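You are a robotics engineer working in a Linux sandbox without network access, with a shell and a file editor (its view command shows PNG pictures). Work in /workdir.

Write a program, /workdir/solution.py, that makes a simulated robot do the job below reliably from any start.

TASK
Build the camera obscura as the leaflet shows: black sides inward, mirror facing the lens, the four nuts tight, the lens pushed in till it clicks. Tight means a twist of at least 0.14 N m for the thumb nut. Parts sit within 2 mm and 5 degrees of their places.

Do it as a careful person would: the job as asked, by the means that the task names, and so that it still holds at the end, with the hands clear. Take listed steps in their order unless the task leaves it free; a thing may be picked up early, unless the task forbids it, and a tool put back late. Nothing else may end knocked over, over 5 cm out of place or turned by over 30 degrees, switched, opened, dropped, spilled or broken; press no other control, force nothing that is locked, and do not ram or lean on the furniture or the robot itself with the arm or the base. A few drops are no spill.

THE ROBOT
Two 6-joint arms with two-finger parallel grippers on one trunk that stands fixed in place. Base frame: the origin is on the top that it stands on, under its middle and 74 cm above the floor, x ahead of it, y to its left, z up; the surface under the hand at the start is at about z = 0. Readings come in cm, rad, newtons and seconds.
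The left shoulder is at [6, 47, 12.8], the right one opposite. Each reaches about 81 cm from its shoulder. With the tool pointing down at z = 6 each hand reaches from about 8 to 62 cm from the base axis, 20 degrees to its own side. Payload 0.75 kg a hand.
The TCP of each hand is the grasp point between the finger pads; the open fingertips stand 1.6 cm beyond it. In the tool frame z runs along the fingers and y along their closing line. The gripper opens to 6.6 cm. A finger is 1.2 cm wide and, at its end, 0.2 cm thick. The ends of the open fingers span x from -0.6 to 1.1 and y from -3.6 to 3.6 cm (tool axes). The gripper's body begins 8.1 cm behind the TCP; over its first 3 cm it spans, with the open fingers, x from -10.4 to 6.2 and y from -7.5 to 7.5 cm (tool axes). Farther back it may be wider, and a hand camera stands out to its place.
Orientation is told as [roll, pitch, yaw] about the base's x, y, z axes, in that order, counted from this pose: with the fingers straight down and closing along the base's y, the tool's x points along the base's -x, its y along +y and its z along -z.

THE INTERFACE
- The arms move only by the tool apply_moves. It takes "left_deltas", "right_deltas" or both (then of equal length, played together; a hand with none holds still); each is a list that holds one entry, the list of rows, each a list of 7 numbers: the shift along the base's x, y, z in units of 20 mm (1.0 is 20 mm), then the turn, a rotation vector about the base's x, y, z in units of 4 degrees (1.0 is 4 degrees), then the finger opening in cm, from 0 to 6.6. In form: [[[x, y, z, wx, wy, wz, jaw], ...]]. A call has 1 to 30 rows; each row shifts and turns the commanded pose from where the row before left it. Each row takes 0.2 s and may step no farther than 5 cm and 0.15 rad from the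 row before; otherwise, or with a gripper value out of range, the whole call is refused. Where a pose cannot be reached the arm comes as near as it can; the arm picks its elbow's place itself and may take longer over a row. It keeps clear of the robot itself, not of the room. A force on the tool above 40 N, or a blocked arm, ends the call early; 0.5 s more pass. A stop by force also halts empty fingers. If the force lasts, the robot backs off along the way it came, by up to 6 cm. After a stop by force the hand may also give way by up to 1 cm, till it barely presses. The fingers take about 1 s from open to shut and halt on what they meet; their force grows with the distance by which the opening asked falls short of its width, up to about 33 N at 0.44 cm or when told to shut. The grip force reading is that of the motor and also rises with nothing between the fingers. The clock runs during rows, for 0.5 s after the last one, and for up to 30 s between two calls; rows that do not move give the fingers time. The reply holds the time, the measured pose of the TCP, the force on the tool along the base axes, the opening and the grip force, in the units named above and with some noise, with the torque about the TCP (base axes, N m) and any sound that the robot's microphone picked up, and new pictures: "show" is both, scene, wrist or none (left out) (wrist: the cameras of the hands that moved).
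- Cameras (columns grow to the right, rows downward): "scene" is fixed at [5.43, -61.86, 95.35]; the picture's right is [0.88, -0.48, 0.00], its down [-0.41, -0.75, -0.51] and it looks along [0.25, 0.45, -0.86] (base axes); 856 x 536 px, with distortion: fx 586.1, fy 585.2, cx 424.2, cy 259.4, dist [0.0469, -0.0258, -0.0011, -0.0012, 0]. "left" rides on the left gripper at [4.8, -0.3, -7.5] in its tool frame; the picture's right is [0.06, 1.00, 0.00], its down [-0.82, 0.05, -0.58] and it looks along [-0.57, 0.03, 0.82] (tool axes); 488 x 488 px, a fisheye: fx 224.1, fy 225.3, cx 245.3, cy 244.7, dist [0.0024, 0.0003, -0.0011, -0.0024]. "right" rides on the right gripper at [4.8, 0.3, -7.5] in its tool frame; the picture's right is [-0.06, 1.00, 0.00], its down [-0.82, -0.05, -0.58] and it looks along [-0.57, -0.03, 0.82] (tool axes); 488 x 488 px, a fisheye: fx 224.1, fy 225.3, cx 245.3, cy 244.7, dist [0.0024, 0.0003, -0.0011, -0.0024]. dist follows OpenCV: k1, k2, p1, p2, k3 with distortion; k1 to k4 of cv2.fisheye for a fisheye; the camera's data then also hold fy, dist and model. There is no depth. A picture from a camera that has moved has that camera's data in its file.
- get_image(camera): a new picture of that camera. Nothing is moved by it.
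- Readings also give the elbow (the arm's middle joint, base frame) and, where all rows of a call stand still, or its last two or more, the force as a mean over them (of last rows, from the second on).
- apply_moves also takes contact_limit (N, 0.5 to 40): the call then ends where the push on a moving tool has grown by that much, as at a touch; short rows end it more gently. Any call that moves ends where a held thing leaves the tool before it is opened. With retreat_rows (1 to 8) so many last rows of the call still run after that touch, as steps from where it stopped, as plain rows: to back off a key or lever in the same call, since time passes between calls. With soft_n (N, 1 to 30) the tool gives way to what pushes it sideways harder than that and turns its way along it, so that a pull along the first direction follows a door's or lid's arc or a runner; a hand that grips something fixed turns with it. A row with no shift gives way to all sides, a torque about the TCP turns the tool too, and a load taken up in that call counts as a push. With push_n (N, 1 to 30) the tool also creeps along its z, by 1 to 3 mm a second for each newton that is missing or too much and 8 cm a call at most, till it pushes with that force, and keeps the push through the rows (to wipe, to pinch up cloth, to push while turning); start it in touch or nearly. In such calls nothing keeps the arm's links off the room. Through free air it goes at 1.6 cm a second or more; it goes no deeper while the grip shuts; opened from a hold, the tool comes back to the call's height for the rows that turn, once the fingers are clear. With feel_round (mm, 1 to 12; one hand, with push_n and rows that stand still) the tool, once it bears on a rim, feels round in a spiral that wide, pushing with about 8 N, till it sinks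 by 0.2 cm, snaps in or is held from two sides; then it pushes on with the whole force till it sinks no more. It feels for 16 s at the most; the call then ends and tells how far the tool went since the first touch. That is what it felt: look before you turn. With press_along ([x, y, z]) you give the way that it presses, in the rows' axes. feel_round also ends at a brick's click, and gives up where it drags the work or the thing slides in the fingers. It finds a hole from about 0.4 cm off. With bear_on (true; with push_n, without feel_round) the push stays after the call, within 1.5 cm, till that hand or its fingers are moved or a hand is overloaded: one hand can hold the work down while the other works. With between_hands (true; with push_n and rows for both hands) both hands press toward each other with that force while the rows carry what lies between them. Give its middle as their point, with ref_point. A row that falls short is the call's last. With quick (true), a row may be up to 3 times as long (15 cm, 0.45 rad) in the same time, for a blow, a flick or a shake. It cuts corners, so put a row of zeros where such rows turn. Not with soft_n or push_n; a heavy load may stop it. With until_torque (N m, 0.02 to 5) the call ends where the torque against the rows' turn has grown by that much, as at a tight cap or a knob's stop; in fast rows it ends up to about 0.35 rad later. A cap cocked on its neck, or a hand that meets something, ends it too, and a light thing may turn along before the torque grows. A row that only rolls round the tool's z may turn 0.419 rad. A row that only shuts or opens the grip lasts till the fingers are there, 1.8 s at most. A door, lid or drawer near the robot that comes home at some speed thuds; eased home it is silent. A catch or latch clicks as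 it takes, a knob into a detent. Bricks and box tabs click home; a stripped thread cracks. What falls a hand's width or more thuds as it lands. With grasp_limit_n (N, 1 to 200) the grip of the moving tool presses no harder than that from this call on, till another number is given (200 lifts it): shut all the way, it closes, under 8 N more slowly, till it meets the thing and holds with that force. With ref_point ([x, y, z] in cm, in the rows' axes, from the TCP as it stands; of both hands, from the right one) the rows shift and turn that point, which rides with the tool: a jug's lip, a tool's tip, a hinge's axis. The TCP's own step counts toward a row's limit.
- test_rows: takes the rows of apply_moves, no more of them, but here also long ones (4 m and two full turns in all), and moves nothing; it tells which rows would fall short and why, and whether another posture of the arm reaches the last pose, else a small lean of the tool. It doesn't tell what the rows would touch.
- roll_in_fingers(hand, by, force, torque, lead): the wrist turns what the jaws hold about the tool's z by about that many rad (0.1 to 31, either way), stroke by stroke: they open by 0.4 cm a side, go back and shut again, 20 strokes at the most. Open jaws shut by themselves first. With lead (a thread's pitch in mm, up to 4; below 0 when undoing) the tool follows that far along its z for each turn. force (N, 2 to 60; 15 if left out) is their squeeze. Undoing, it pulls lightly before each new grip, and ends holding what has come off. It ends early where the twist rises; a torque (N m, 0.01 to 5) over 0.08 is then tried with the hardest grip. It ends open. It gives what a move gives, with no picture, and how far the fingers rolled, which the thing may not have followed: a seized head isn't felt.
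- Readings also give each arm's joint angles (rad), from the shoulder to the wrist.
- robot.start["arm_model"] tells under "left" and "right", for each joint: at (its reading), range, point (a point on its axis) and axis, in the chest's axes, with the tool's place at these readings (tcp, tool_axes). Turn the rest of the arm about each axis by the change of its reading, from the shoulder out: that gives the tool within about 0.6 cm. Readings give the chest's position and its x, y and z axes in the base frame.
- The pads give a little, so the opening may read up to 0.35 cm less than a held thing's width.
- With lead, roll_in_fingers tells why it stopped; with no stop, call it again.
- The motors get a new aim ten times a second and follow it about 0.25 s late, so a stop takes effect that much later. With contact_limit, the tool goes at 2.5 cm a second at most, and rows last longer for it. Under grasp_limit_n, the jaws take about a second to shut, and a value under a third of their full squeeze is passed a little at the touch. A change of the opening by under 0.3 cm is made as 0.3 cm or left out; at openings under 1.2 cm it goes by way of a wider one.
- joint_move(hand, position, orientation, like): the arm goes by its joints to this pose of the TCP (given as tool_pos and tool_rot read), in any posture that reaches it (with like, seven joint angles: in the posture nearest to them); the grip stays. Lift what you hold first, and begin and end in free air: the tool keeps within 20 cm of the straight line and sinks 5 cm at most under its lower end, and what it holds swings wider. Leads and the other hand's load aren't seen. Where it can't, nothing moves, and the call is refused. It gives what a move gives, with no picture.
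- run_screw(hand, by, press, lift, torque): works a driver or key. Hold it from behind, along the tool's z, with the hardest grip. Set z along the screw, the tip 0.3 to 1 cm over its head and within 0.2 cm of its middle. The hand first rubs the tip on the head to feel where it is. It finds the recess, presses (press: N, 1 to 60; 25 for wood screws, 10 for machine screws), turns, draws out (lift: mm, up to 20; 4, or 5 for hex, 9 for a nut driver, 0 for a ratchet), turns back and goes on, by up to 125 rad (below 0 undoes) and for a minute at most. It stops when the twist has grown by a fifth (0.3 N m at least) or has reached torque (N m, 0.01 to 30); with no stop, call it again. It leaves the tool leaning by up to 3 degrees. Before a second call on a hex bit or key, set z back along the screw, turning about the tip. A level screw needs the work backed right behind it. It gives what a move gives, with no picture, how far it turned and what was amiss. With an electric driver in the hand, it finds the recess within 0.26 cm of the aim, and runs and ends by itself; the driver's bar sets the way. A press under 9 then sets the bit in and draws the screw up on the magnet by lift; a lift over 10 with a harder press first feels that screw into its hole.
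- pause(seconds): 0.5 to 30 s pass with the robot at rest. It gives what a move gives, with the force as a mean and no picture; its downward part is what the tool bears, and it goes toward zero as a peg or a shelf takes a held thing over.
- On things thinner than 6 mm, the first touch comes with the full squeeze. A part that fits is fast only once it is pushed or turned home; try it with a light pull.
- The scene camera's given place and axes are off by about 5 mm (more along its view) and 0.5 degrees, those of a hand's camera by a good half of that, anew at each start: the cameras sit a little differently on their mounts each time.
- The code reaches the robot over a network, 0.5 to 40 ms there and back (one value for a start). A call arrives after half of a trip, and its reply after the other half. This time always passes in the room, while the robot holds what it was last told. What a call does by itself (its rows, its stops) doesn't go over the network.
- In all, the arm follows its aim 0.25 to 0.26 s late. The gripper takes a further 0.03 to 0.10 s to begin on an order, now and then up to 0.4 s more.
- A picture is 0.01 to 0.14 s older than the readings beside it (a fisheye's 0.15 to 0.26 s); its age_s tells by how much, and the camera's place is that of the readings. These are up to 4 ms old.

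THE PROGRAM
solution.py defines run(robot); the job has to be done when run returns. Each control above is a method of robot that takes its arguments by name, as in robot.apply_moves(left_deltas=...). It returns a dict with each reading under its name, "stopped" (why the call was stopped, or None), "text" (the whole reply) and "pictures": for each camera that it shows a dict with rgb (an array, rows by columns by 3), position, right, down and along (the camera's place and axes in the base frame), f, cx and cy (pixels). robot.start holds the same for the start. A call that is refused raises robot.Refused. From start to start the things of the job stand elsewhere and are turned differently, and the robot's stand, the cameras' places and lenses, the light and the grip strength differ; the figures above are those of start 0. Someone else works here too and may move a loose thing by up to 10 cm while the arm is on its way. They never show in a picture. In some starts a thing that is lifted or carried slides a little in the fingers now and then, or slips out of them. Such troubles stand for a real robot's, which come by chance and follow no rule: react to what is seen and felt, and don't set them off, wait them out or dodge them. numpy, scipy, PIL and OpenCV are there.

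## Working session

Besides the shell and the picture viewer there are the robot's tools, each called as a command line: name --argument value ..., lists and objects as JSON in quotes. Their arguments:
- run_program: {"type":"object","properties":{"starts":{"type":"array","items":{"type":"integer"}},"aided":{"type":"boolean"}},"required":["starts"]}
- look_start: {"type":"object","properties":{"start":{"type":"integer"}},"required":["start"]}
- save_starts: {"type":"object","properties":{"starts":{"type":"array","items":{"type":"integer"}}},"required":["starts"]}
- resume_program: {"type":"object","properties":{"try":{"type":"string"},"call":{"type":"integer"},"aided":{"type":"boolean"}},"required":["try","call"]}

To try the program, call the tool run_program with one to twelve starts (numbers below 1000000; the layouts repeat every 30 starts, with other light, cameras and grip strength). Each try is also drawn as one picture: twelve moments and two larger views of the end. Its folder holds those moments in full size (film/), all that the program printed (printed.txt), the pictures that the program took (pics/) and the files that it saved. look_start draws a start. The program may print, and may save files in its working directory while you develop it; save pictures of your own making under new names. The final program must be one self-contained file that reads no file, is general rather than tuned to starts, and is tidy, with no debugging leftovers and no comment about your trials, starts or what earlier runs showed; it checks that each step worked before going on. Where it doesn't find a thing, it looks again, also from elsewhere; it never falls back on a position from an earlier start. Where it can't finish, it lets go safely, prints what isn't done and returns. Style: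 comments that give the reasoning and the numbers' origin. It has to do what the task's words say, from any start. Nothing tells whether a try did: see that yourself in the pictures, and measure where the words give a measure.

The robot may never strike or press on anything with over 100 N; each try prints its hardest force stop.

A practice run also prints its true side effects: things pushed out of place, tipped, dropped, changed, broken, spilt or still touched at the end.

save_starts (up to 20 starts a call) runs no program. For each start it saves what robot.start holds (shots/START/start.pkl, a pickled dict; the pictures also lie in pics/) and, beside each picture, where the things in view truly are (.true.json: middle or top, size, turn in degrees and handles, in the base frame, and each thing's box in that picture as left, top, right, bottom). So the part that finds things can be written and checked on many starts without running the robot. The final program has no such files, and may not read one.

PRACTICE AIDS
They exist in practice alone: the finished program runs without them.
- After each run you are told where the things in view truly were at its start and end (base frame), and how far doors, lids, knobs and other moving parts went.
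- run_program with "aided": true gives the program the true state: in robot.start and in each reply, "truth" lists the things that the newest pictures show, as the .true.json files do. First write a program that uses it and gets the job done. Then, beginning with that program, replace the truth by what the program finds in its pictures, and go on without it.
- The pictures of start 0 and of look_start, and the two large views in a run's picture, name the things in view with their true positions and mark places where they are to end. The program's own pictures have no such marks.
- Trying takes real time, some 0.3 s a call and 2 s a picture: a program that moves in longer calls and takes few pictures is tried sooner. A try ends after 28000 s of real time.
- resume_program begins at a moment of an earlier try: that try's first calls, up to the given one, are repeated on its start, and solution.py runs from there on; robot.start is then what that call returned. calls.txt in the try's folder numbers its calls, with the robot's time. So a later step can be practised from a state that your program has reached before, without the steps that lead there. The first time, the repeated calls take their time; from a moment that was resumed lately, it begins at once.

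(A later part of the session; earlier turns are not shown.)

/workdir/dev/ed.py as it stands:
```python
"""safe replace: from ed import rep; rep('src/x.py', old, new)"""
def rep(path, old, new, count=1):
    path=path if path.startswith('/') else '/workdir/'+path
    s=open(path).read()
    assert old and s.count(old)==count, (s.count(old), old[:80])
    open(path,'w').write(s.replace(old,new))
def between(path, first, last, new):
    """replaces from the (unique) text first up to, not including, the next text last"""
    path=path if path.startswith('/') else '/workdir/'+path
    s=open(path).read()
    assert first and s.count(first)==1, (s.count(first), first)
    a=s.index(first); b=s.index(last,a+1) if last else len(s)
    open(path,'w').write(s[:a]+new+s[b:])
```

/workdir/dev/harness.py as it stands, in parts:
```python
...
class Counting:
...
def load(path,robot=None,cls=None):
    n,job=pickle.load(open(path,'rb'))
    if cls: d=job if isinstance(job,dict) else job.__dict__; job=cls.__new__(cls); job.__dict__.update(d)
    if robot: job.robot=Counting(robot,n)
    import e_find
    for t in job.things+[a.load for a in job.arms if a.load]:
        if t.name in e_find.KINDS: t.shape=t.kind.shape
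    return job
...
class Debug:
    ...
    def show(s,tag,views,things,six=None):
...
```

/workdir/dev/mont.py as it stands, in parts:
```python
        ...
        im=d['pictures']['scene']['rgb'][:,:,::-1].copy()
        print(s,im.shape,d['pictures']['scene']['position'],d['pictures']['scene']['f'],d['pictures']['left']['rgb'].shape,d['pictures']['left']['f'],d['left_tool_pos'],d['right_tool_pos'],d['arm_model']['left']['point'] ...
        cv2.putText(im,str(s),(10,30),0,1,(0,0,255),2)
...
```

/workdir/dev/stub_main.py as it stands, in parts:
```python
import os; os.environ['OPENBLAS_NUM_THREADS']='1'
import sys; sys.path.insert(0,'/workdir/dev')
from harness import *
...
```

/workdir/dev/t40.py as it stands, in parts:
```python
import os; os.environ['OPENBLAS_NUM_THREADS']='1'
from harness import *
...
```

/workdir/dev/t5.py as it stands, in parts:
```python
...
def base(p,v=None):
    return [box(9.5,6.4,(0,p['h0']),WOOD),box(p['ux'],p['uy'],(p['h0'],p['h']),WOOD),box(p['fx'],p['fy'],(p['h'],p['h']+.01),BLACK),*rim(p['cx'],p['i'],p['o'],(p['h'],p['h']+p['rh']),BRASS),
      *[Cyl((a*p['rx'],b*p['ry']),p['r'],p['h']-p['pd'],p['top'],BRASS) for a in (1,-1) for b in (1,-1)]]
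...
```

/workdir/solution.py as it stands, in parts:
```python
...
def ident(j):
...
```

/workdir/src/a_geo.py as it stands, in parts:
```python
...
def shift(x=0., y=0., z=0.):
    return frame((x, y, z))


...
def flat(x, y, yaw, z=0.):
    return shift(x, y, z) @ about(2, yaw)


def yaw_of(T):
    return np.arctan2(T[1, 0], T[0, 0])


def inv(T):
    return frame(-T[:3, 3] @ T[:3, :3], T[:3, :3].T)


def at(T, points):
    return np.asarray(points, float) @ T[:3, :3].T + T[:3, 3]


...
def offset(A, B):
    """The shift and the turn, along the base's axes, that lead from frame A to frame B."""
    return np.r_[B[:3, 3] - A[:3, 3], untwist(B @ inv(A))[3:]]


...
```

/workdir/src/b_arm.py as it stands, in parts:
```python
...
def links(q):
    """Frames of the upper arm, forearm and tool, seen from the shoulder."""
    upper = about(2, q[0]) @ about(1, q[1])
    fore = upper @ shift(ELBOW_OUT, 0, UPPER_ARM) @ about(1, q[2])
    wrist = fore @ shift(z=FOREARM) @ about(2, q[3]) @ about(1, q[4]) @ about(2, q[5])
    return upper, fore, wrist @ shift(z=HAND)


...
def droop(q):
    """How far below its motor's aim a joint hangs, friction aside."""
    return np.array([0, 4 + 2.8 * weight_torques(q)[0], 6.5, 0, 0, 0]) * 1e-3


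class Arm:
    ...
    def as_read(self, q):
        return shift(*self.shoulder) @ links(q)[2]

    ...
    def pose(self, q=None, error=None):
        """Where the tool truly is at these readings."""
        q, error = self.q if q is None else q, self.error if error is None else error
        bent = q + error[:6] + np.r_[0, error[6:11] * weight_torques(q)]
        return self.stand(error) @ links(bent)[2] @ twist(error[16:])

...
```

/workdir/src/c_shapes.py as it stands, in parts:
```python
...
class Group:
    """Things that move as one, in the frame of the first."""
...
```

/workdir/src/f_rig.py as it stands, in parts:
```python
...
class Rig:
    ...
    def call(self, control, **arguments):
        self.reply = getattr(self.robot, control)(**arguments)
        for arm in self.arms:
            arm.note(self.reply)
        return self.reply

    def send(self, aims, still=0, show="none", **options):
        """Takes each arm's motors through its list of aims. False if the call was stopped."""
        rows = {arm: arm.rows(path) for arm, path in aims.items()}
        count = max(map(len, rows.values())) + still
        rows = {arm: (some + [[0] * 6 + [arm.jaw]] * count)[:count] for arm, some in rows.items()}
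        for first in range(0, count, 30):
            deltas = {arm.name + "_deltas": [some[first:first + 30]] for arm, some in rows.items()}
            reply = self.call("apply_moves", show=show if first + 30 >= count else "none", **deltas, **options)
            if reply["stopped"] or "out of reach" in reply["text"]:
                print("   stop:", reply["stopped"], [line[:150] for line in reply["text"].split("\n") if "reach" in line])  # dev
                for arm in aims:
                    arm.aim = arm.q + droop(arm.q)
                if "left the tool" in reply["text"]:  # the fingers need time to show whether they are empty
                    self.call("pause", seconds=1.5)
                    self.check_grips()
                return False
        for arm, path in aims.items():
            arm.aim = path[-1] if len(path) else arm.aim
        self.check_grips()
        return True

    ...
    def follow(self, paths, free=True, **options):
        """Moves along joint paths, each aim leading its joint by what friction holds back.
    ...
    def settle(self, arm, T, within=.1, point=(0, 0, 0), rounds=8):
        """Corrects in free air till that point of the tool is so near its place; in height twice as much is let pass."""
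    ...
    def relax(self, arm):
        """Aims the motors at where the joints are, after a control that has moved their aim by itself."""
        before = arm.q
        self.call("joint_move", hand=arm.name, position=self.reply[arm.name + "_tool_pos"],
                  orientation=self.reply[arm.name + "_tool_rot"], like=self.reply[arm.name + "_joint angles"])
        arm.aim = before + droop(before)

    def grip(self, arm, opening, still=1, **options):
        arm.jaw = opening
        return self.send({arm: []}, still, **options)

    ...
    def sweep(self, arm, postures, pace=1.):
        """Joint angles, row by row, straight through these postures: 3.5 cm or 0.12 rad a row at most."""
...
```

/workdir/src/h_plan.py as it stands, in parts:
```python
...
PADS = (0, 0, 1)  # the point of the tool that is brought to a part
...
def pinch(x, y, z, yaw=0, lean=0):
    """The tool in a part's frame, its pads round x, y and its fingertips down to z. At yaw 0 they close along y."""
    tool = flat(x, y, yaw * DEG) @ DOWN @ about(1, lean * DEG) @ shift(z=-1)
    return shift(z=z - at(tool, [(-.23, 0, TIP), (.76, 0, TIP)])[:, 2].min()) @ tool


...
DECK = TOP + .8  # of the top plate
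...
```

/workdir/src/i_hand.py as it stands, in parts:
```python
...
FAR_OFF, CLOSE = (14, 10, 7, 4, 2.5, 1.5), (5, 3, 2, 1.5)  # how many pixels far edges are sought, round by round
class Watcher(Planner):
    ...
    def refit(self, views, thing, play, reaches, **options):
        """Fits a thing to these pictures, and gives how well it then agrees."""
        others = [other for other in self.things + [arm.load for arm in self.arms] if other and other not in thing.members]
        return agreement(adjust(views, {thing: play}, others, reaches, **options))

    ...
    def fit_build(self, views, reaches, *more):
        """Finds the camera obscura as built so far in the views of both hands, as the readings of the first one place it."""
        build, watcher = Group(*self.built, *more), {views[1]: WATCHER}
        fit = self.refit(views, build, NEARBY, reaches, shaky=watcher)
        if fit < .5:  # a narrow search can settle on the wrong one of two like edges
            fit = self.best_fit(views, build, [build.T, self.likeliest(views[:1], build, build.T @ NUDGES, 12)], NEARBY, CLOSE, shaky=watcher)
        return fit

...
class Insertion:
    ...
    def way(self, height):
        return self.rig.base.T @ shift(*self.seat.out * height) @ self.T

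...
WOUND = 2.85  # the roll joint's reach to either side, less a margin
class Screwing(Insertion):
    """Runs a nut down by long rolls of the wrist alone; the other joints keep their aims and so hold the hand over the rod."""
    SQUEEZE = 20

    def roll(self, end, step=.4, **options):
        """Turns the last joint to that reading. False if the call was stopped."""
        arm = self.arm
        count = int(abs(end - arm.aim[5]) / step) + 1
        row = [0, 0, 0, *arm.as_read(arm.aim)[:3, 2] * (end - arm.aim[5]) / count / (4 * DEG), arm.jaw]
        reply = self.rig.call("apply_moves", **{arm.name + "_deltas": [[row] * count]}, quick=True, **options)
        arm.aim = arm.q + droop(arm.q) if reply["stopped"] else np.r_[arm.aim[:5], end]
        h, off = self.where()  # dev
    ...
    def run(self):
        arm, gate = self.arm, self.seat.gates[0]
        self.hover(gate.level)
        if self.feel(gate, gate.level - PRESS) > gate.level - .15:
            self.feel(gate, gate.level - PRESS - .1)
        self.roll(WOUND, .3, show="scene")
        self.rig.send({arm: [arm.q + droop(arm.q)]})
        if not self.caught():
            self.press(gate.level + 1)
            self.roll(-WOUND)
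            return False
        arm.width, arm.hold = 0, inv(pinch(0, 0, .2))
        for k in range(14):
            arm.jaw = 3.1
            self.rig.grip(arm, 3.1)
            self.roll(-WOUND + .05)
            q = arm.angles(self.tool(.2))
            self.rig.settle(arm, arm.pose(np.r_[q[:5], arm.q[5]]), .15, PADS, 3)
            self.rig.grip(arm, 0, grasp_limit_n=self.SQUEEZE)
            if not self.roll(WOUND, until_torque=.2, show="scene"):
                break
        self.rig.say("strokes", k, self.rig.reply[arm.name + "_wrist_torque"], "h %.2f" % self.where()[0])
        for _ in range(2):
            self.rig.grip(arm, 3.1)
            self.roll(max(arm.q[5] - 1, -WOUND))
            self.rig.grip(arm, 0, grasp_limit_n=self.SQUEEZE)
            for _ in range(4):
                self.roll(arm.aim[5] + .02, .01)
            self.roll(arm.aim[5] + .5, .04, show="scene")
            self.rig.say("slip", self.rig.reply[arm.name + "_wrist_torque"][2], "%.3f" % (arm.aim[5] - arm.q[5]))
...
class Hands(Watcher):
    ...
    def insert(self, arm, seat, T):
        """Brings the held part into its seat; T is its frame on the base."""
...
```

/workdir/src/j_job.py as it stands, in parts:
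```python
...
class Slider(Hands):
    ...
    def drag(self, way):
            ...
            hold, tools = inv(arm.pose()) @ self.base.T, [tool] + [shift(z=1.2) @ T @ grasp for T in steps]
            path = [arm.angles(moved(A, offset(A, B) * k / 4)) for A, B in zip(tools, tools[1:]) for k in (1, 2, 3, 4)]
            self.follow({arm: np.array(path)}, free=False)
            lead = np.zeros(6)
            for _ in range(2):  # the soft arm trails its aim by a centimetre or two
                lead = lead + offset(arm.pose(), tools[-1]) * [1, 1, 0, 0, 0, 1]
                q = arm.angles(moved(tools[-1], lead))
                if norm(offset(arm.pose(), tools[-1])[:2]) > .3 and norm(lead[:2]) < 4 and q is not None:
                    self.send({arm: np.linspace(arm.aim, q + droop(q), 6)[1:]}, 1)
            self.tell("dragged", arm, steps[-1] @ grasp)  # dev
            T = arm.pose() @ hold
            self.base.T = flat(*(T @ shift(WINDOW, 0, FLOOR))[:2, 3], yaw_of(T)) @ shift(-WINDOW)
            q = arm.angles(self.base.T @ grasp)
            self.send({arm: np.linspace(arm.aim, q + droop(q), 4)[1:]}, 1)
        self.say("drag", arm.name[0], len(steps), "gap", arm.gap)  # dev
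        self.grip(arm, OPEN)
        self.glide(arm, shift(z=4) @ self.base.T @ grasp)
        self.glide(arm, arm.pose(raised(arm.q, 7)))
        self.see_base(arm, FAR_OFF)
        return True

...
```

run_program --starts '[24,18,11]' --aided true

```text
start 24: the program ran to its end; ended at 380 s after 159 calls; force stops 1, the hardest at 41 N; side effects: none; picture: runs/054_start24/film.png
truly, at the start (base frame, cm): camera base middle [17.8, -8.7, 5.5], turned -102.0 degrees; mirror block middle [27.6, -45.2, 3.1], turned -94.0 degrees; grooved post middle [26.8, 5.2, 4.0], turned 148.0 degrees; grooved post middle [36.1, -16.0, 4.0], turned 80.0 degrees; grooved post middle [13.9, 19.2, 4.0], turned -11.0 degrees; grooved post middle [35.9, 9.7, 4.0], turned -45.0 degrees; side panel middle [7.9, 9.7, 4.6], turned -60.0 degrees; side panel middle [18.5, 13.3, 4.6], turned -90.0 degrees; end panel middle [26.6, 17.8, 4.6], turned -88.0 degrees; lens board middle [6.7, 29.8, 4.6], turned -56.0 degrees; top plate middle [21.8, -31.9, 1.4], turned -165.0 degrees; frosted screen middle [-4.3, -29.0, 0.7], turned -68.0 degrees; viewing hood middle [22.8, -59.9, 2.8], turned -81.0 degrees; thumb nut middle [37.3, -22.9, 0.6], turned 71.0 degrees; thumb nut middle [-1.7, -21.6, 0.6], turned 85.0 degrees; thumb nut middle [30.9, -19.6, 0.6], turned -100.0 degrees
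truly, at the end (base frame, cm): camera base middle [17.6, -8.4, 5.5], turned -106.0 degrees; mirror block middle [27.6, -45.2, 3.1], turned -94.0 degrees; grooved post middle [26.8, 5.2, 4.0], turned 148.0 degrees; grooved post middle [36.1, -16.0, 4.0], turned 80.0 degrees; grooved post middle [13.9, 19.2, 4.0], turned -11.0 degrees; grooved post middle [35.9, 9.7, 4.0], turned -45.0 degrees; side panel middle [7.9, 9.7, 4.6], turned -60.0 degrees; side panel middle [18.5, 13.3, 4.6], turned -90.0 degrees; end panel middle [26.6, 17.8, 4.6], turned -88.0 degrees; lens board middle [6.7, 29.8, 4.6], turned -56.0 degrees; top plate middle [21.8, -31.9, 1.4], turned -165.0 degrees; frosted screen middle [-4.3, -29.0, 0.7], turned -68.0 degrees; viewing hood middle [22.8, -59.9, 2.8], turned -81.0 degrees; thumb nut middle [3.1, -9.7, 0.6], turned 68.0 degrees; thumb nut middle [11.5, -14.2, 11.2], turned -153.0 degrees; thumb nut middle [19.7, -16.5, 11.0], turned -173.0 degrees
strokes 2 [-0.1, 0.03, -0.01] h 1.15 #90
slip 0.06 0.025 #98
slip 0.01 0.039 #106
nut r 4 True  0.84 0.76 tug 0.29 h 1.09 #107
 ?0.72 [ 1 -1  5] [1 0 0] 0.2 t0
strokes 0 [0.12, -0.07, 0.0] h 1.03 #138
slip 0.03 0.025 #146
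slip 0.06 0.040 #154
nut r 3 True  0.85 0.77 tug 0.27 h 1.09 #155
 ?0.68 [1 1 5] [-1  0  0] 0.4 t0

start 18: the program ran to its end; ended at 365 s after 159 calls; force stops 0; side effects: none; picture: runs/054_start18/film.png
truly, at the start (base frame, cm): camera base middle [20.2, 9.3, 5.5], turned 1.0 degrees; mirror block middle [19.4, -30.7, 3.1], turned -88.0 degrees; grooved post middle [41.1, 26.8, 4.0], turned 87.0 degrees; grooved post middle [46.3, 30.2, 4.0], turned -71.0 degrees; grooved post middle [46.5, 44.5, 4.0], turned -107.0 degrees; grooved post middle [33.3, 31.2, 4.0], turned 92.0 degrees; side panel middle [21.8, 28.5, 4.6], turned -94.0 degrees; side panel middle [32.7, 20.5, 4.6], turned -88.0 degrees; end panel middle [28.3, 39.6, 4.6], turned -52.0 degrees; lens board middle [10.4, 32.5, 4.6], turned -120.0 degrees; top plate middle [26.2, -11.3, 1.4], turned 12.0 degrees; frosted screen middle [60.4, -32.4, 0.7], turned -169.0 degrees; viewing hood middle [44.1, -20.1, 2.8], turned 72.0 degrees; thumb nut middle [32.9, 50.7, 0.6], turned 65.0 degrees; thumb nut middle [38.9, 1.6, 0.6], turned -131.0 degrees; thumb nut middle [37.3, 10.8, 0.6], turned 77.0 degrees
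truly, at the end (base frame, cm): camera base middle [21.0, 10.1, 5.5], turned 0.0 degrees; mirror block middle [19.4, -30.7, 3.1], turned -88.0 degrees; grooved post middle [41.1, 26.8, 4.0], turned 87.0 degrees; grooved post middle [46.3, 30.2, 4.0], turned -71.0 degrees; grooved post middle [46.5, 44.5, 4.0], turned -107.0 degrees; grooved post middle [33.3, 31.2, 4.0], turned 92.0 degrees; side panel middle [21.8, 28.5, 4.6], turned -94.0 degrees; side panel middle [32.7, 20.5, 4.6], turned -88.0 degrees; end panel middle [28.3, 39.6, 4.6], turned -52.0 degrees; lens board middle [10.4, 32.5, 4.6], turned -120.0 degrees; top plate middle [26.2, -11.3, 1.4], turned 12.0 degrees; frosted screen middle [60.4, -32.4, 0.7], turned -169.0 degrees; viewing hood middle [44.1, -20.1, 2.8], turned 72.0 degrees; thumb nut middle [28.2, 5.8, 10.9], turned -97.0 degrees; thumb nut middle [38.9, 1.6, 0.6], turned -131.0 degrees; thumb nut middle [37.3, 10.8, 0.6], turned 77.0 degrees
strokes 6 [-0.06, -0.06, -0.01] h 0.90 #73
slip 0.05 0.020 #81
slip -0.01 0.034 #89
nut l 3 True  0.63 tug 0.17 h 0.70 #90
 ?0.37 [0 0 2] [0 0 0] -10.2 t0
strokes 4 [-0.21, -0.09, -0.05] h 2.02 #138
slip -0.01 0.019 #146
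slip 0.01 0.035 #154
nut l 2 True  0.70 0.64 tug 0.04 h 1.42 #155
 ?0.69 [-1 -1  5] [ 0 -1  0] 0.1 t0

start 11: the program ran to its end; ended at 389 s after 174 calls; force stops 0; side effects: none; picture: runs/054_start11/film.png
truly, at the start (base frame, cm): camera base middle [25.6, 3.8, 5.5], turned -9.0 degrees; mirror block middle [18.1, -28.9, 3.1], turned -91.0 degrees; grooved post middle [47.3, 5.7, 4.0], turned -33.0 degrees; grooved post middle [47.2, 30.7, 4.0], turned -141.0 degrees; grooved post middle [8.3, 9.7, 4.0], turned 28.0 degrees; grooved post middle [11.2, 26.6, 4.0], turned -64.0 degrees; side panel middle [25.8, 25.3, 4.6], turned -97.0 degrees; side panel middle [35.2, 22.5, 4.6], turned -82.0 degrees; end panel middle [37.2, 37.5, 4.6], turned -81.0 degrees; lens board middle [20.4, 37.7, 4.6], turned -102.0 degrees; top plate middle [33.4, -25.9, 1.4], turned -177.0 degrees; frosted screen middle [44.7, -40.1, 0.7], turned 22.0 degrees; viewing hood middle [48.3, -7.8, 2.8], turned -98.0 degrees; thumb nut middle [44.9, -17.2, 0.6], turned -105.0 degrees; thumb nut middle [13.2, -15.7, 0.6], turned -120.0 degrees; thumb nut middle [24.2, -12.7, 0.6], turned -24.0 degrees
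truly, at the end (base frame, cm): camera base middle [25.7, 5.1, 5.5], turned -12.0 degrees; mirror block middle [18.1, -28.9, 3.1], turned -91.0 degrees; grooved post middle [47.3, 5.7, 4.0], turned -33.0 degrees; grooved post middle [47.2, 30.7, 4.0], turned -141.0 degrees; grooved post middle [8.3, 9.7, 4.0], turned 28.0 degrees; grooved post middle [11.2, 26.6, 4.0], turned -64.0 degrees; side panel middle [25.8, 25.3, 4.6], turned -97.0 degrees; side panel middle [35.2, 22.5, 4.6], turned -82.0 degrees; end panel middle [37.2, 37.5, 4.6], turned -81.0 degrees; lens board middle [20.4, 37.7, 4.6], turned -102.0 degrees; top plate middle [33.4, -25.9, 1.4], turned -177.0 degrees; frosted screen middle [44.7, -40.1, 0.7], turned 22.0 degrees; viewing hood middle [48.3, -7.8, 2.8], turned -98.0 degrees; thumb nut middle [17.8, 2.3, 10.8], turned -147.0 degrees; thumb nut middle [33.7, 7.8, 10.8], turned 55.0 degrees; lens barrel middle [47.7, -24.4, 2.6], turned -28.0 degrees
strokes 5 [0.0, -0.02, -0.03] h 0.34 #74
slip -0.08 0.000 #82
slip 0.02 0.021 #90
nut r 6 True  0.77 0.70 tug 0.13 h 0.80 #91
 ?0.57 [-3  1  5] [0 0 0] -0.0 t0
strokes 6 [0.11, 0.02, 0.0] h 1.53 #153
slip 0.01 0.025 #161
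slip -0.01 0.031 #169
nut l 3 True  0.75 0.67 tug 0.03 h 1.09 #170
 ?0.74 [ 0 -1  3] [1 0 0] -0.0 t0
```

```bash
cd /workdir; for s in 11 18; do grep -h "roll\|stop" runs/054_start$s/log.txt | sed 's/clock//; s/the commanded pose.*//; s/(the readings are.*stop)//' | cut -c1-190 | head -$((s==11?44:16)); echo; done; cat > dev/t41.py <<'E'
from harness import *
from j_job import *
rows=pickle.load(open('/workdir/runs/054_start24/ident.pkl','rb'))
for aim,q,F,M in rows:
    Jm=np.array([offset(links(q)[2],links(q+1e-6*e)[2]) for e in np.eye(6)])/1e-6*[.01,.01,.01,1,1,1]
    print(((aim-q-droop(q))*1000).round(1), (-Jm@np.r_[F,M]).round(2), F)
E
cd dev; python t41.py
```

```text
   roll 2.85 q5 2.824 h 0.47 off [-0.57  2.76] T [0.03, -0.07, 0.02] gap 1.96 grip 24.7 z (11.2, -105.0, 0)  153.6  []
   roll -2.80 q5 -2.787 h -2.41 off [-1.78 -2.92] T [-0.18, -0.02, 0.01] gap 3.08 grip 0.1 z (11.2, -105.0, 0)  162.1  []
   roll 2.85 q5 2.825 h 0.28 off [-1.34  3.49] T [-0.27, 0.1, 0.02] gap 1.96 grip 24.6 z (11.1, -67.0, 0)  168.1  []
   roll -2.80 q5 -2.788 h -0.39 off [-1.02  4.71] T [-0.13, -0.03, 0.05] gap 3.08 grip 0.1 z (11.1, -67.0, 0)  172.6  []
   roll 2.85 q5 2.832 h 0.28 off [-7.32 -0.21] T [-0.21, 0.09, 0.02] gap 1.96 grip 24.7 z (11.1, -31.0, 0)  177.7  []
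   roll -2.80 q5 -2.784 h 0.27 off [-0.96 -0.09] T [-0.13, 0.01, 0.03] gap 3.08 grip 0.6 z (11.1, -27.0, 0)  182.2  []
   roll 2.85 q5 2.833 h 0.30 off [-6.59  0.4 ] T [-0.18, 0.1, 0.02] gap 1.96 grip 24.9 z (11.0, 6.0, 0)  186.6  []
   roll -2.80 q5 -2.786 h 0.34 off [ 0.12 -0.78] T [-0.06, -0.04, 0.01] gap 3.06 grip 0.1 z (11.0, 5.0, 0)  191.0  []
   roll 2.85 q5 2.838 h 0.35 off [-5.7   1.06] T [-0.14, 0.11, 0.05] gap 1.76 grip 24.5 z (10.9, 36.0, 0)  195.5  []
   roll -2.80 q5 -2.791 h 1.07 off [-0.81 -0.09] T [-0.11, 0.07, -0.01] gap 3.06 grip 0.1 z (10.9, 115.0, 0)  200.1  []
   roll 2.85 q5 2.833 h 0.12 off [-7.73  4.56] T [-0.13, 0.11, 0.03] gap 1.76 grip 24.5 z (10.9, 155.0, 0)  206.3  []
   roll -2.80 q5 -2.788 h -0.58 off [-2.39 -1.25] T [-0.16, -0.03, 0.06] gap 3.06 grip 0.0 z (10.9, 162.0, 0)  211.2  []
   roll 2.85 q5 2.756 h 0.34 off [-6.15  8.54] T [0.0, -0.02, -0.03] gap 1.59 grip 24.9 z (10.8, -144.0, 0)  217.6 stopped in row 15 (right hand): the torque grew by the amount asked; 
   roll 1.76 q5 1.743 h 0.74 off [-8.49  6.22] T [0.1, -0.06, 0.02] gap 3.09 grip 0.1 z (10.8, -144.0, 0)  219.7  []
   roll 1.78 q5 1.739 h 0.65 off [-12.47   5.55] T [0.08, 0.11, 0.05] gap 1.76 grip 24.7 z (10.8, -145.0, 0)  221.9  []
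   roll 1.80 q5 1.756 h 0.66 off [-12.59   5.8 ] T [-0.1, 0.0, 0.12] gap 1.74 grip 25.0 z (10.8, -145.0, 0)  223.0  []
   roll 1.82 q5 1.777 h 0.65 off [-12.72   6.12] T [-0.1, 0.0, 0.09] gap 1.74 grip 25.0 z (10.8, -145.0, 0)  224.1  []
   roll 1.84 q5 1.798 h 0.64 off [-12.93   6.34] T [-0.18, 0.0, 0.14] gap 1.74 grip 24.9 z (10.8, -145.0, 0)  225.2  []
   roll 2.34 q5 1.943 h 0.68 off [-15.54  10.19] T [-0.06, 0.1, -0.08] gap 0.00 grip 19.5 z (10.8, -144.0, 0)  226.8 stopped in row 4 (right hand): the held thing left the tool; 
   roll 0.94 q5 0.926 h 1.12 off [-20.64   6.73] T [0.08, -0.07, -0.06] gap 3.13 grip 0.9 z (10.8, -144.0, 0)  229.0  []
   roll 0.96 q5 0.923 h 1.17 off [-21.45   7.81] T [-0.17, 0.03, 0.05] gap 0.00 grip 17.9 z (10.8, -147.0, 0)  231.3  []
   roll 0.98 q5 0.940 h 1.19 off [-21.51   8.12] T [0.14, -0.04, -0.01] gap 0.00 grip 18.0 z (10.8, -147.0, 0)  232.4  []
   roll 1.00 q5 0.969 h 1.19 off [-21.26  10.64] T [-0.12, 0.08, 0.06] gap 0.00 grip 17.7 z (10.8, -147.0, 0)  233.5  []
   roll 1.02 q5 0.988 h 1.17 off [-21.46  10.21] T [-0.12, 0.13, 0.04] gap 0.00 grip 18.2 z (10.8, -147.0, 0)  234.6  []
   roll 1.52 q5 1.497 h 0.82 off [-21.    13.19] T [-0.13, 0.15, 0.02] gap 0.00 grip 17.7 z (10.8, -147.0, 0)  237.7  []
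   roll 2.85 q5 2.826 h 0.50 off [3.87 1.67] T [0.2, 0.06, 0.01] gap 1.96 grip 24.7 z (11.2, 89.0, 0)  288.7  []
   roll -2.80 q5 -2.792 h -2.19 off [1.19 4.89] T [0.08, 0.1, -0.02] gap 3.08 grip 0.0 z (11.2, 88.0, 0)  296.6  []
   roll 2.85 q5 2.826 h 0.20 off [7.49 1.44] T [0.16, 0.03, 0.0] gap 1.84 grip 25.0 z (11.1, 138.0, 0)  301.9  []
   roll -2.80 q5 -2.789 h 0.12 off [1.86 0.11] T [-0.01, 0.04, 0.02] gap 3.15 grip 0.0 z (11.1, 137.0, 0)  306.4  []
   roll 2.85 q5 2.831 h 0.14 off [5.49 4.51] T [0.22, 0.06, 0.02] gap 1.91 grip 25.2 z (11.1, -179.0, 0)  312.4  []
   roll -2.80 q5 -2.784 h -0.90 off [1.13 3.87] T [0.15, 0.15, 0.01] gap 3.10 grip 0.1 z (11.1, -175.0, 0)  317.7  []
   roll 2.85 q5 2.831 h 0.23 off [7.11 2.83] T [0.18, -0.03, -0.01] gap 1.81 grip 24.9 z (11.0, -139.0, 0)  323.0  []
   roll -2.80 q5 -2.786 h 0.21 off [-0.7   0.47] T [0.17, 0.19, 0.01] gap 3.10 grip 0.0 z (11.0, -131.0, 0)  327.5  []
   roll 2.85 q5 2.830 h 0.26 off [6.47 3.26] T [0.22, 0.06, -0.01] gap 1.77 grip 25.6 z (10.9, -99.0, 0)  331.9  []
   roll -2.80 q5 -2.787 h 0.87 off [-0.04  0.76] T [0.14, 0.17, 0.0] gap 3.08 grip 0.1 z (10.9, -35.0, 0)  336.4  []
   roll 2.85 q5 2.824 h 0.12 off [11.32 -1.72] T [0.05, -0.05, 0.01] gap 1.66 grip 25.1 z (10.9, 18.0, 0)  342.3  []
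   roll -2.80 q5 -2.787 h -1.55 off [-0.56 -0.19] T [0.15, 0.13, 0.01] gap 3.08 grip 0.0 z (10.9, 66.0, 0)  347.6  []
   roll 2.85 q5 2.830 h 0.23 off [7.59 2.29] T [0.15, -0.04, 0.0] gap 1.81 grip 25.6 z (10.8, 101.0, 0)  353.1  []
   roll -2.80 q5 -2.786 h 0.17 off [0.65 0.44] T [0.03, 0.07, 0.02] gap 3.12 grip 0.1 z (10.8, 102.0, 0)  357.6  []
   roll 2.85 q5 -1.152 h 1.53 off [-3.32  1.52] T [0.11, 0.02, 0.0] gap 0.00 grip 18.4 z (10.8, 55.0, 0)  360.9 stopped in row 5 (left hand): the held thing left the tool; 
   roll -2.16 q5 -2.174 h 1.91 off [-2.45  2.94] T [-0.21, -0.04, -0.01] gap 3.10 grip 0.1 z (10.8, 55.0, 0)  363.2  []
   roll -2.14 q5 -2.169 h 2.03 off [-1.59  1.88] T [-0.01, -0.06, 0.01] gap 0.00 grip 19.7 z (10.8, 55.0, 0)  365.6  []
   roll -2.12 q5 -2.148 h 2.02 off [-1.62  1.91] T [0.02, -0.05, -0.01] gap 0.00 grip 19.4 z (10.8, 55.0, 0)  366.7  []
   roll -2.10 q5 -2.127 h 2.01 off [-1.62  1.92] T [0.02, -0.04, 0.0] gap 0.00 grip 19.6 z (10.8, 55.0, 0)  367.8  []

   roll 2.85 q5 2.827 h 0.42 off [3.22 0.62] T [0.12, 0.11, 0.04] gap 1.94 grip 32.7 z (0.6, 77.0, 0)  151.2  []
   roll -2.80 q5 -2.783 h -1.40 off [1.44 3.15] T [0.12, 0.09, 0.04] gap 3.14 grip 0.1 z (0.6, 77.0, 0)  158.9  []
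   roll 2.85 q5 2.825 h 0.32 off [2.61 2.69] T [0.25, 0.03, -0.04] gap 1.96 grip 19.8 z (0.6, 77.0, 0)  164.4  []
   roll -2.80 q5 -2.782 h 0.18 off [0.45 0.62] T [0.08, 0.1, 0.01] gap 3.15 grip 0.0 z (0.6, 77.0, 0)  168.9  []
   roll 2.85 q5 2.827 h 0.21 off [3.83 3.05] T [0.2, 0.01, 0.0] gap 1.86 grip 18.5 z (0.6, 77.0, 0)  173.5  []
   roll -2.80 q5 -2.785 h 0.27 off [ 0.79 -0.1 ] T [-0.04, 0.06, 0.02] gap 3.08 grip 0.1 z (0.6, 77.0, 0)  178.0  []
   roll 2.85 q5 2.832 h 0.30 off [5.78 2.36] T [0.18, -0.01, -0.02] gap 1.81 grip 18.1 z (11.0, -55.0, 0)  182.8  []
   roll -2.80 q5 -2.785 h 0.26 off [0.47 0.04] T [0.1, 0.15, 0.02] gap 3.10 grip 0.0 z (11.0, -50.0, 0)  187.2  []
   roll 2.85 q5 2.827 h 0.30 off [6.41 2.14] T [0.18, -0.03, 0.0] gap 1.77 grip 17.9 z (10.9, -15.0, 0)  192.1  []
   roll -2.80 q5 -2.788 h 0.30 off [ 0.23 -0.28] T [0.16, 0.16, 0.06] gap 3.08 grip 0.1 z (10.9, -9.0, 0)  196.5  []
   roll 2.85 q5 2.833 h 0.38 off [6.79 1.98] T [0.15, 0.04, 0.0] gap 1.77 grip 17.6 z (10.8, 26.0, 0)  201.6  []
   roll -2.80 q5 -2.784 h 0.82 off [ 0.71 -0.3 ] T [0.13, 0.13, 0.01] gap 3.08 grip 0.1 z (10.9, 110.0, 0)  206.0  []
   roll 2.85 q5 2.816 h -0.21 off [ 9.7  -0.82] T [0.07, 0.02, 0.19] gap 1.82 grip 20.3 z (0.6, 77.0, 0)  211.6  []
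   roll -2.80 q5 -2.783 h -1.10 off [1.27 0.35] T [0.08, 0.12, 0.01] gap 3.14 grip 0.0 z (0.6, 77.0, 0)  216.0  []
   roll 2.85 q5 -0.518 h 0.90 off [-6.57  3.94] T [-0.06, -0.06, -0.01] gap 0.00 grip 26.3 z (10.8, 148.0, 0)  220.9 stopped in row 7 (left hand): the held thing left the tool; 
   roll -1.52 q5 -1.532 h 1.02 off [-7.66  5.89] T [-0.16, 0.02, -0.03] gap 3.10 grip 0.6 z (10.8, 148.0, 0)  223.2  []

[ 0. -0. -0.  0.  0.  0.] [-0.29 -0.52 -1.51 -0.01 -0.59  0.01] [-3.5, 2.1, -0.7]
[-11.8  42.6   9.9 -21.6  -0.1   1.8] [-1.95  6.37  4.11 -1.51 -0.61  0.04] [3.9, 4.9, 18.6]
[11.  41.9 12.4 -9.7 -1.3 -1.1] [ 0.89  7.78  5.41 -0.2  -0.41 -0.1 ] [2.2, -3.2, 22.4]
[ 9.8 52.9 13.5 -7.6 -2.5 -1.1] [ 1.33  9.83  6.31 -0.07 -0.93 -0.11] [1.1, -4.2, 29.1]
[ 8.1 30.3 12.7 -4.4 -1.4 -4.4] [ 1.37  7.58  6.49  0.02  0.25 -0.11] [5.4, -5.9, 21.0]
[ 9.2 42.2 12.3 -6.6 -0.8 -2.3] [ 0.98  8.51  6.71 -0.13 -0.11 -0.04] [4.9, -4.7, 24.2]
[ 9.1 41.9 24.7 -6.6 -1.  -2.4] [ 1.24 10.17 10.19 -0.15  1.42 -0.02] [12.0, -8.1, 26.2]
[  9.3  36.8   7.6  -5.9 -11.3  -2.2] [ 0.3   6.56  2.11 -0.18 -2.04 -0.1 ] [-4.7, 1.0, 21.7]
[ 8.7 37.6 18.3 -4.9 -9.1 -3.3] [ 0.94  9.54  6.79 -0.13 -0.64 -0.03] [3.6, -4.2, 27.9]
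[26.9 35.8 16.5 37.3 -7.5 -0.4] [ 4.31  7.98  4.21  2.2  -1.31  0.04] [-5.9, -12.2, 24.8]
[-13.4  40.1  19.9 -51.   -5.6   3.7] [-3.07 10.32  7.34 -2.76 -0.71 -0.15] [8.6, 7.7, 30.0]
[ 4.5 39.8 16.9 -2.  -4.9  4.5] [ 0.72  7.51  5.34 -0.06 -0.45  0.02] [2.7, -3.3, 21.8]
[ 9.2 38.2 17.  -5.6 22.5  4.3] [ 1.15  7.34  9.04 -0.14  2.45 -0.02] [13.0, -8.0, 16.1]
[  8.3  41.8  12.2  -1.8 -33.7   1.7] [ 0.83 11.26  5.21  0.02 -2.81  0.06] [-3.6, -1.7, 36.7]
[ 8.4 43.1 10.7 -2.5 -1.9  3.9] [ 1.37  9.16  5.35  0.11 -1.14 -0.06] [-0.9, -3.8, 27.5]
[ 8.1 43.3 11.  -2.7 -2.2  6.6] [ 1.03  7.41  3.47  0.11 -1.44 -0.  ] [-3.3, -2.0, 23.0]
[ 9.3 42.8 11.3 -4.6 -3.3 -0.1] [ 0.78  6.98  3.98 -0.   -0.95 -0.1 ] [-0.6, -2.0, 21.1]
[ 9.2 42.1 11.9 -4.5 -4.  10.6] [ 0.98  7.69  3.84  0.09 -1.4   0.  ] [-2.5, -2.2, 23.8]
```

```bash
cd /workdir; cp solution.py dev/stub_nuts.py; cat > solution.py <<'E'
import os; os.environ['OPENBLAS_NUM_THREADS']='1'
import sys; sys.path.insert(0,'/workdir/dev')
from harness import *
from j_job import *
class J(Job,Debug): pass
@quiet
def run(robot):
    j=J(Counting(robot)); arm=j.left; j.floor=0
    def rep(tag):
        r=j.reply; print(tag,'pos',np.round(np.array(r['left_tool_pos'])-p0,2),'dq',((arm.q-q0)*1000).round()[:5],'q5 %.3f'%arm.q[5],r['clock'],[l for l in r['text'].split('\n') if 'reach' in l or 'stop' in l],flush=True)
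    def roll(end,step,**o):
        n=int(abs(end-arm.aim[5])/step)+1
        row=[0,0,0,*arm.as_read(arm.aim)[:3,2]*(end-arm.aim[5])/n/(4*DEG),arm.jaw]
        j.call('apply_moves',left_deltas=[[row]*n],**o); arm.aim=np.r_[arm.aim[:5],end]
    def jm(end):
        q=np.r_[q0[:5],end]+droop(q0); T=arm.as_read(q); like=list(j.reply['left_joint angles']); like[6]=-end
        j.call('joint_move',hand='left',position=T[:3,3].tolist(),orientation=Rotation.from_matrix((T@DOWN)[:3,:3]).as_euler('xyz').tolist(),like=like); arm.aim=q
    q=arm.q.copy(); q[5]=-2.8; j.follow({arm:j.sweep(arm,[arm.q,q])}); q0=arm.q; p0=np.array(j.reply['left_tool_pos']); print(q0,j.reply['left_joint angles'])
    jm(-2.8); rep('jm')
    for e in (2.8,-2.8,0,2.8,-2.8): jm(e); rep('jm')
    for e in (2.8,-2.8,2.8,-2.8,-1.4,0,1.4,2.8,-2.8): roll(e,.4,quick=True); rep('quick')
    jm(-2.8); rep('jm')
    for e in (0,2.8,0,-2.8): roll(e,.14); rep('slow')
    jm(-2.8); rep('jm')
    try:
        for e in (2.8,-2.8,2.8,-2.8): roll(e,.4); rep('only')
    except Exception as e: print(e)
E
```

```text
(no output)
```

run_program --starts '[24]'

```text
start 24: the program ran to its end; ended at 80 s after 26 calls; force stops 0; side effects: none; picture: runs/055_start24/film.png
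truly, at the start (base frame, cm): camera base middle [17.8, -8.7, 5.5], turned -102.0 degrees; mirror block middle [27.6, -45.2, 3.1], turned -94.0 degrees; grooved post middle [26.8, 5.2, 4.0], turned 148.0 degrees; grooved post middle [36.1, -16.0, 4.0], turned 80.0 degrees; grooved post middle [13.9, 19.2, 4.0], turned -11.0 degrees; grooved post middle [35.9, 9.7, 4.0], turned -45.0 degrees; side panel middle [7.9, 9.7, 4.6], turned -60.0 degrees; side panel middle [18.5, 13.3, 4.6], turned -90.0 degrees; end panel middle [26.6, 17.8, 4.6], turned -88.0 degrees; lens board middle [6.7, 29.8, 4.6], turned -56.0 degrees; top plate middle [21.8, -31.9, 1.4], turned -165.0 degrees; frosted screen middle [-4.3, -29.0, 0.7], turned -68.0 degrees; viewing hood middle [22.8, -59.9, 2.8], turned -81.0 degrees; thumb nut middle [37.3, -22.9, 0.6], turned 71.0 degrees; thumb nut middle [-1.7, -21.6, 0.6], turned 85.0 degrees; thumb nut middle [30.9, -19.6, 0.6], turned -100.0 degrees
truly, at the end (base frame, cm): camera base middle [17.8, -8.7, 5.5], turned -102.0 degrees; mirror block middle [27.6, -45.2, 3.1], turned -94.0 degrees; grooved post middle [26.8, 5.2, 4.0], turned 148.0 degrees; grooved post middle [36.1, -16.0, 4.0], turned 80.0 degrees; grooved post middle [13.9, 19.2, 4.0], turned -11.0 degrees; grooved post middle [35.9, 9.7, 4.0], turned -45.0 degrees; side panel middle [7.9, 9.7, 4.6], turned -60.0 degrees; side panel middle [18.5, 13.3, 4.6], turned -90.0 degrees; end panel middle [26.6, 17.8, 4.6], turned -88.0 degrees; lens board middle [6.7, 29.8, 4.6], turned -56.0 degrees; top plate middle [21.8, -31.9, 1.4], turned -165.0 degrees; frosted screen middle [-4.3, -29.0, 0.7], turned -68.0 degrees; viewing hood middle [22.8, -59.9, 2.8], turned -81.0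 degrees; thumb nut middle [37.3, -22.9, 0.6], turned 71.0 degrees; thumb nut middle [-1.7, -21.6, 0.6], turned 85.0 degrees; thumb nut middle [30.9, -19.6, 0.6], turned -100.0 degrees
```

```bash
cd /workdir; cut -c1-200 runs/055_start24/log.txt
```

```text
[-0.   -0.04  1.39  0.    1.82 -2.79] [0.003, -0.037, 0.0, 1.393, -0.003, 1.82, 2.794]
jm pos [ 0.25 -0.03 -0.68] dq [-1. 17.  3.  0. -1.] q5 -2.802 6.1 []
jm pos [ 0.25  0.01 -0.99] dq [ 0. 22.  8. -0. -1.] q5 2.792 10.9 []
jm pos [ 0.21 -0.02 -1.02] dq [ 0. 23.  9. -1.  1.] q5 -2.798 15.7 []
jm pos [ 0.23 -0.02 -1.04] dq [ 1. 22. 10. -2. -0.] q5 -0.006 18.4 []
jm pos [ 0.22 -0.01 -1.08] dq [ 1. 24. 10. -2.  1.] q5 2.794 21.2 []
jm pos [ 0.22 -0.04 -1.12] dq [-0. 25.  9. -1.  3.] q5 -2.797 26.0 []
quick pos [ 0.22 -0.08 -1.15] dq [-1. 23. 13. -2. -1.] q5 2.791 29.3 []
quick pos [ 0.21 -0.05 -1.15] dq [-2. 24. 12.  1.  1.] q5 -2.790 32.6 []
quick pos [ 0.23 -0.02 -1.15] dq [-2. 25. 11.  2.  0.] q5 2.789 35.9 []
quick pos [ 0.24 -0.02 -1.17] dq [-0. 26. 11. -1.  1.] q5 -2.787 39.2 []
quick pos [ 0.24 -0.07 -1.17] dq [-0. 25. 11. -3.  0.] q5 -1.409 40.5 []
quick pos [ 0.26 -0.06 -1.18] dq [-2. 25. 12.  1. -1.] q5 -0.011 41.8 []
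quick pos [ 0.22 -0.04 -1.19] dq [-1. 25. 12. -1.  0.] q5 1.392 43.1 []
quick pos [ 0.31  0.   -1.22] dq [ 1. 26. 12. -2. -3.] q5 2.791 44.5 []
quick pos [ 0.24 -0.06 -1.21] dq [-0. 26. 12. -3.  0.] q5 -2.787 47.8 []
jm pos [ 0.25 -0.05 -1.21] dq [-0. 26. 12. -2.  0.] q5 -2.796 48.5 []
slow pos [ 0.29 -0.04 -1.2 ] dq [-1. 26. 11. -1. -1.] q5 -0.007 53.0 []
slow pos [ 0.27 -0.01 -1.2 ] dq [-1. 27. 10.  1.  1.] q5 2.793 57.5 []
slow pos [ 0.31 -0.05 -1.22] dq [ 0. 27. 11. -3. -2.] q5 0.011 62.0 []
slow pos [ 0.28 -0.05 -1.23] dq [-0. 29. 10. -2.  2.] q5 -2.790 66.5 []
jm pos [ 0.28 -0.05 -1.22] dq [-1. 28.  9. -2.  2.] q5 -2.794 67.2 []
only pos [ 0.29  0.   -1.23] dq [ 1. 28. 10. -1.  1.] q5 2.789 70.6 []
only pos [ 0.28 -0.07 -1.21] dq [-1. 29.  9. -2.  3.] q5 -2.788 73.9 []
only pos [ 0.29 -0.03 -1.22] dq [-0. 28.  9. -1.  2.] q5 2.790 77.2 []
only pos [ 0.3  -0.06 -1.21] dq [-1. 28. 10. -1.  0.] q5 -2.789 80.5 []
```

```bash
cd /workdir
cat > /tmp/p1.py <<'E'
import sys; sys.path.insert(0,'/workdir/dev')
from ed import *
P='/workdir/src/i_hand.py'
rep(P,'''        self.rig.send({arm: [arm.q + droop(arm.q)]})
        if not self.caught''','''        self.rig.send({arm: [arm.q]})
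        if not self.caught''')
between(P,'''        arm.width, arm.hold = 0, inv(pinch(0, 0, .2))''','''        self.rig.say("strokes"''','''        nut, arm.width = arm.load, 0
        nut.T = self.way(.45)
        for k in range(14):
            self.rig.grip(arm, 3.1)
            self.roll(-WOUND + .05, show="wrist")
            view, before = self.rig.view(arm), nut.T
            fit = self.rig.refit([view], nut, np.array([.3, .3, .1, .001, .001, .001]), FAR_OFF)
            self.rig.show("nut %.2f" % fit, [view], [nut], offset(before, nut.T))
            self.rig.fit_build([view, view], CLOSE) if 0 else Group(*self.rig.built).put(shift(*offset(self.way(0), nut.T)[:2]) @ self.rig.base.T)
            tool = arm.pose()
            goal = flat(*nut.T[:2, 3], yaw_of(tool) + np.pi, DECK + .2) @ pinch(0, 0, .2) @ shift(-self.OFF)
            self.rig.settle(arm, goal, .13, PADS, 3)
            print("   nut in tool", at(inv(arm.pose()), nut.T[:3, 3]))
            self.rig.grip(arm, 0, grasp_limit_n=self.SQUEEZE)
            if not self.roll(WOUND, until_torque=.2, show="scene"):
                break
''')
rep(P,'    SQUEEZE = 20\n','    SQUEEZE, OFF = 20, 0\n')
P='/workdir/src/j_job.py'
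rep(P,'np.linspace(arm.aim, q + droop(q), 6)','np.linspace(arm.aim, q, 6)')
rep(P,'np.linspace(arm.aim, q + droop(q), 4)','np.linspace(arm.aim, q, 4)')
rep('/workdir/src/b_arm.py','''"""How far below its motor's aim a joint hangs, friction aside."""''','''"""How far below its command a joint hangs, friction aside. An arm's aim is where its joints would rest without friction."""''')
E
python /tmp/p1.py; cp dev/stub_nuts.py solution.py; python - <<'E'
import sys; sys.path.insert(0,'/workdir/dev')
from ed import *
rep('solution.py',"Screwing.SQUEEZE={24:12,18:20,11:200,6:20}[n]","Screwing.SQUEEZE,Screwing.OFF={24:(200,0),18:(20,.12),11:(200,.2),6:(14,0)}[n]")
rep('solution.py',"    if n in (24,6): ident(j)\n","")
E
cd src; python -c "import j_job"
```

```text
(no output)
```

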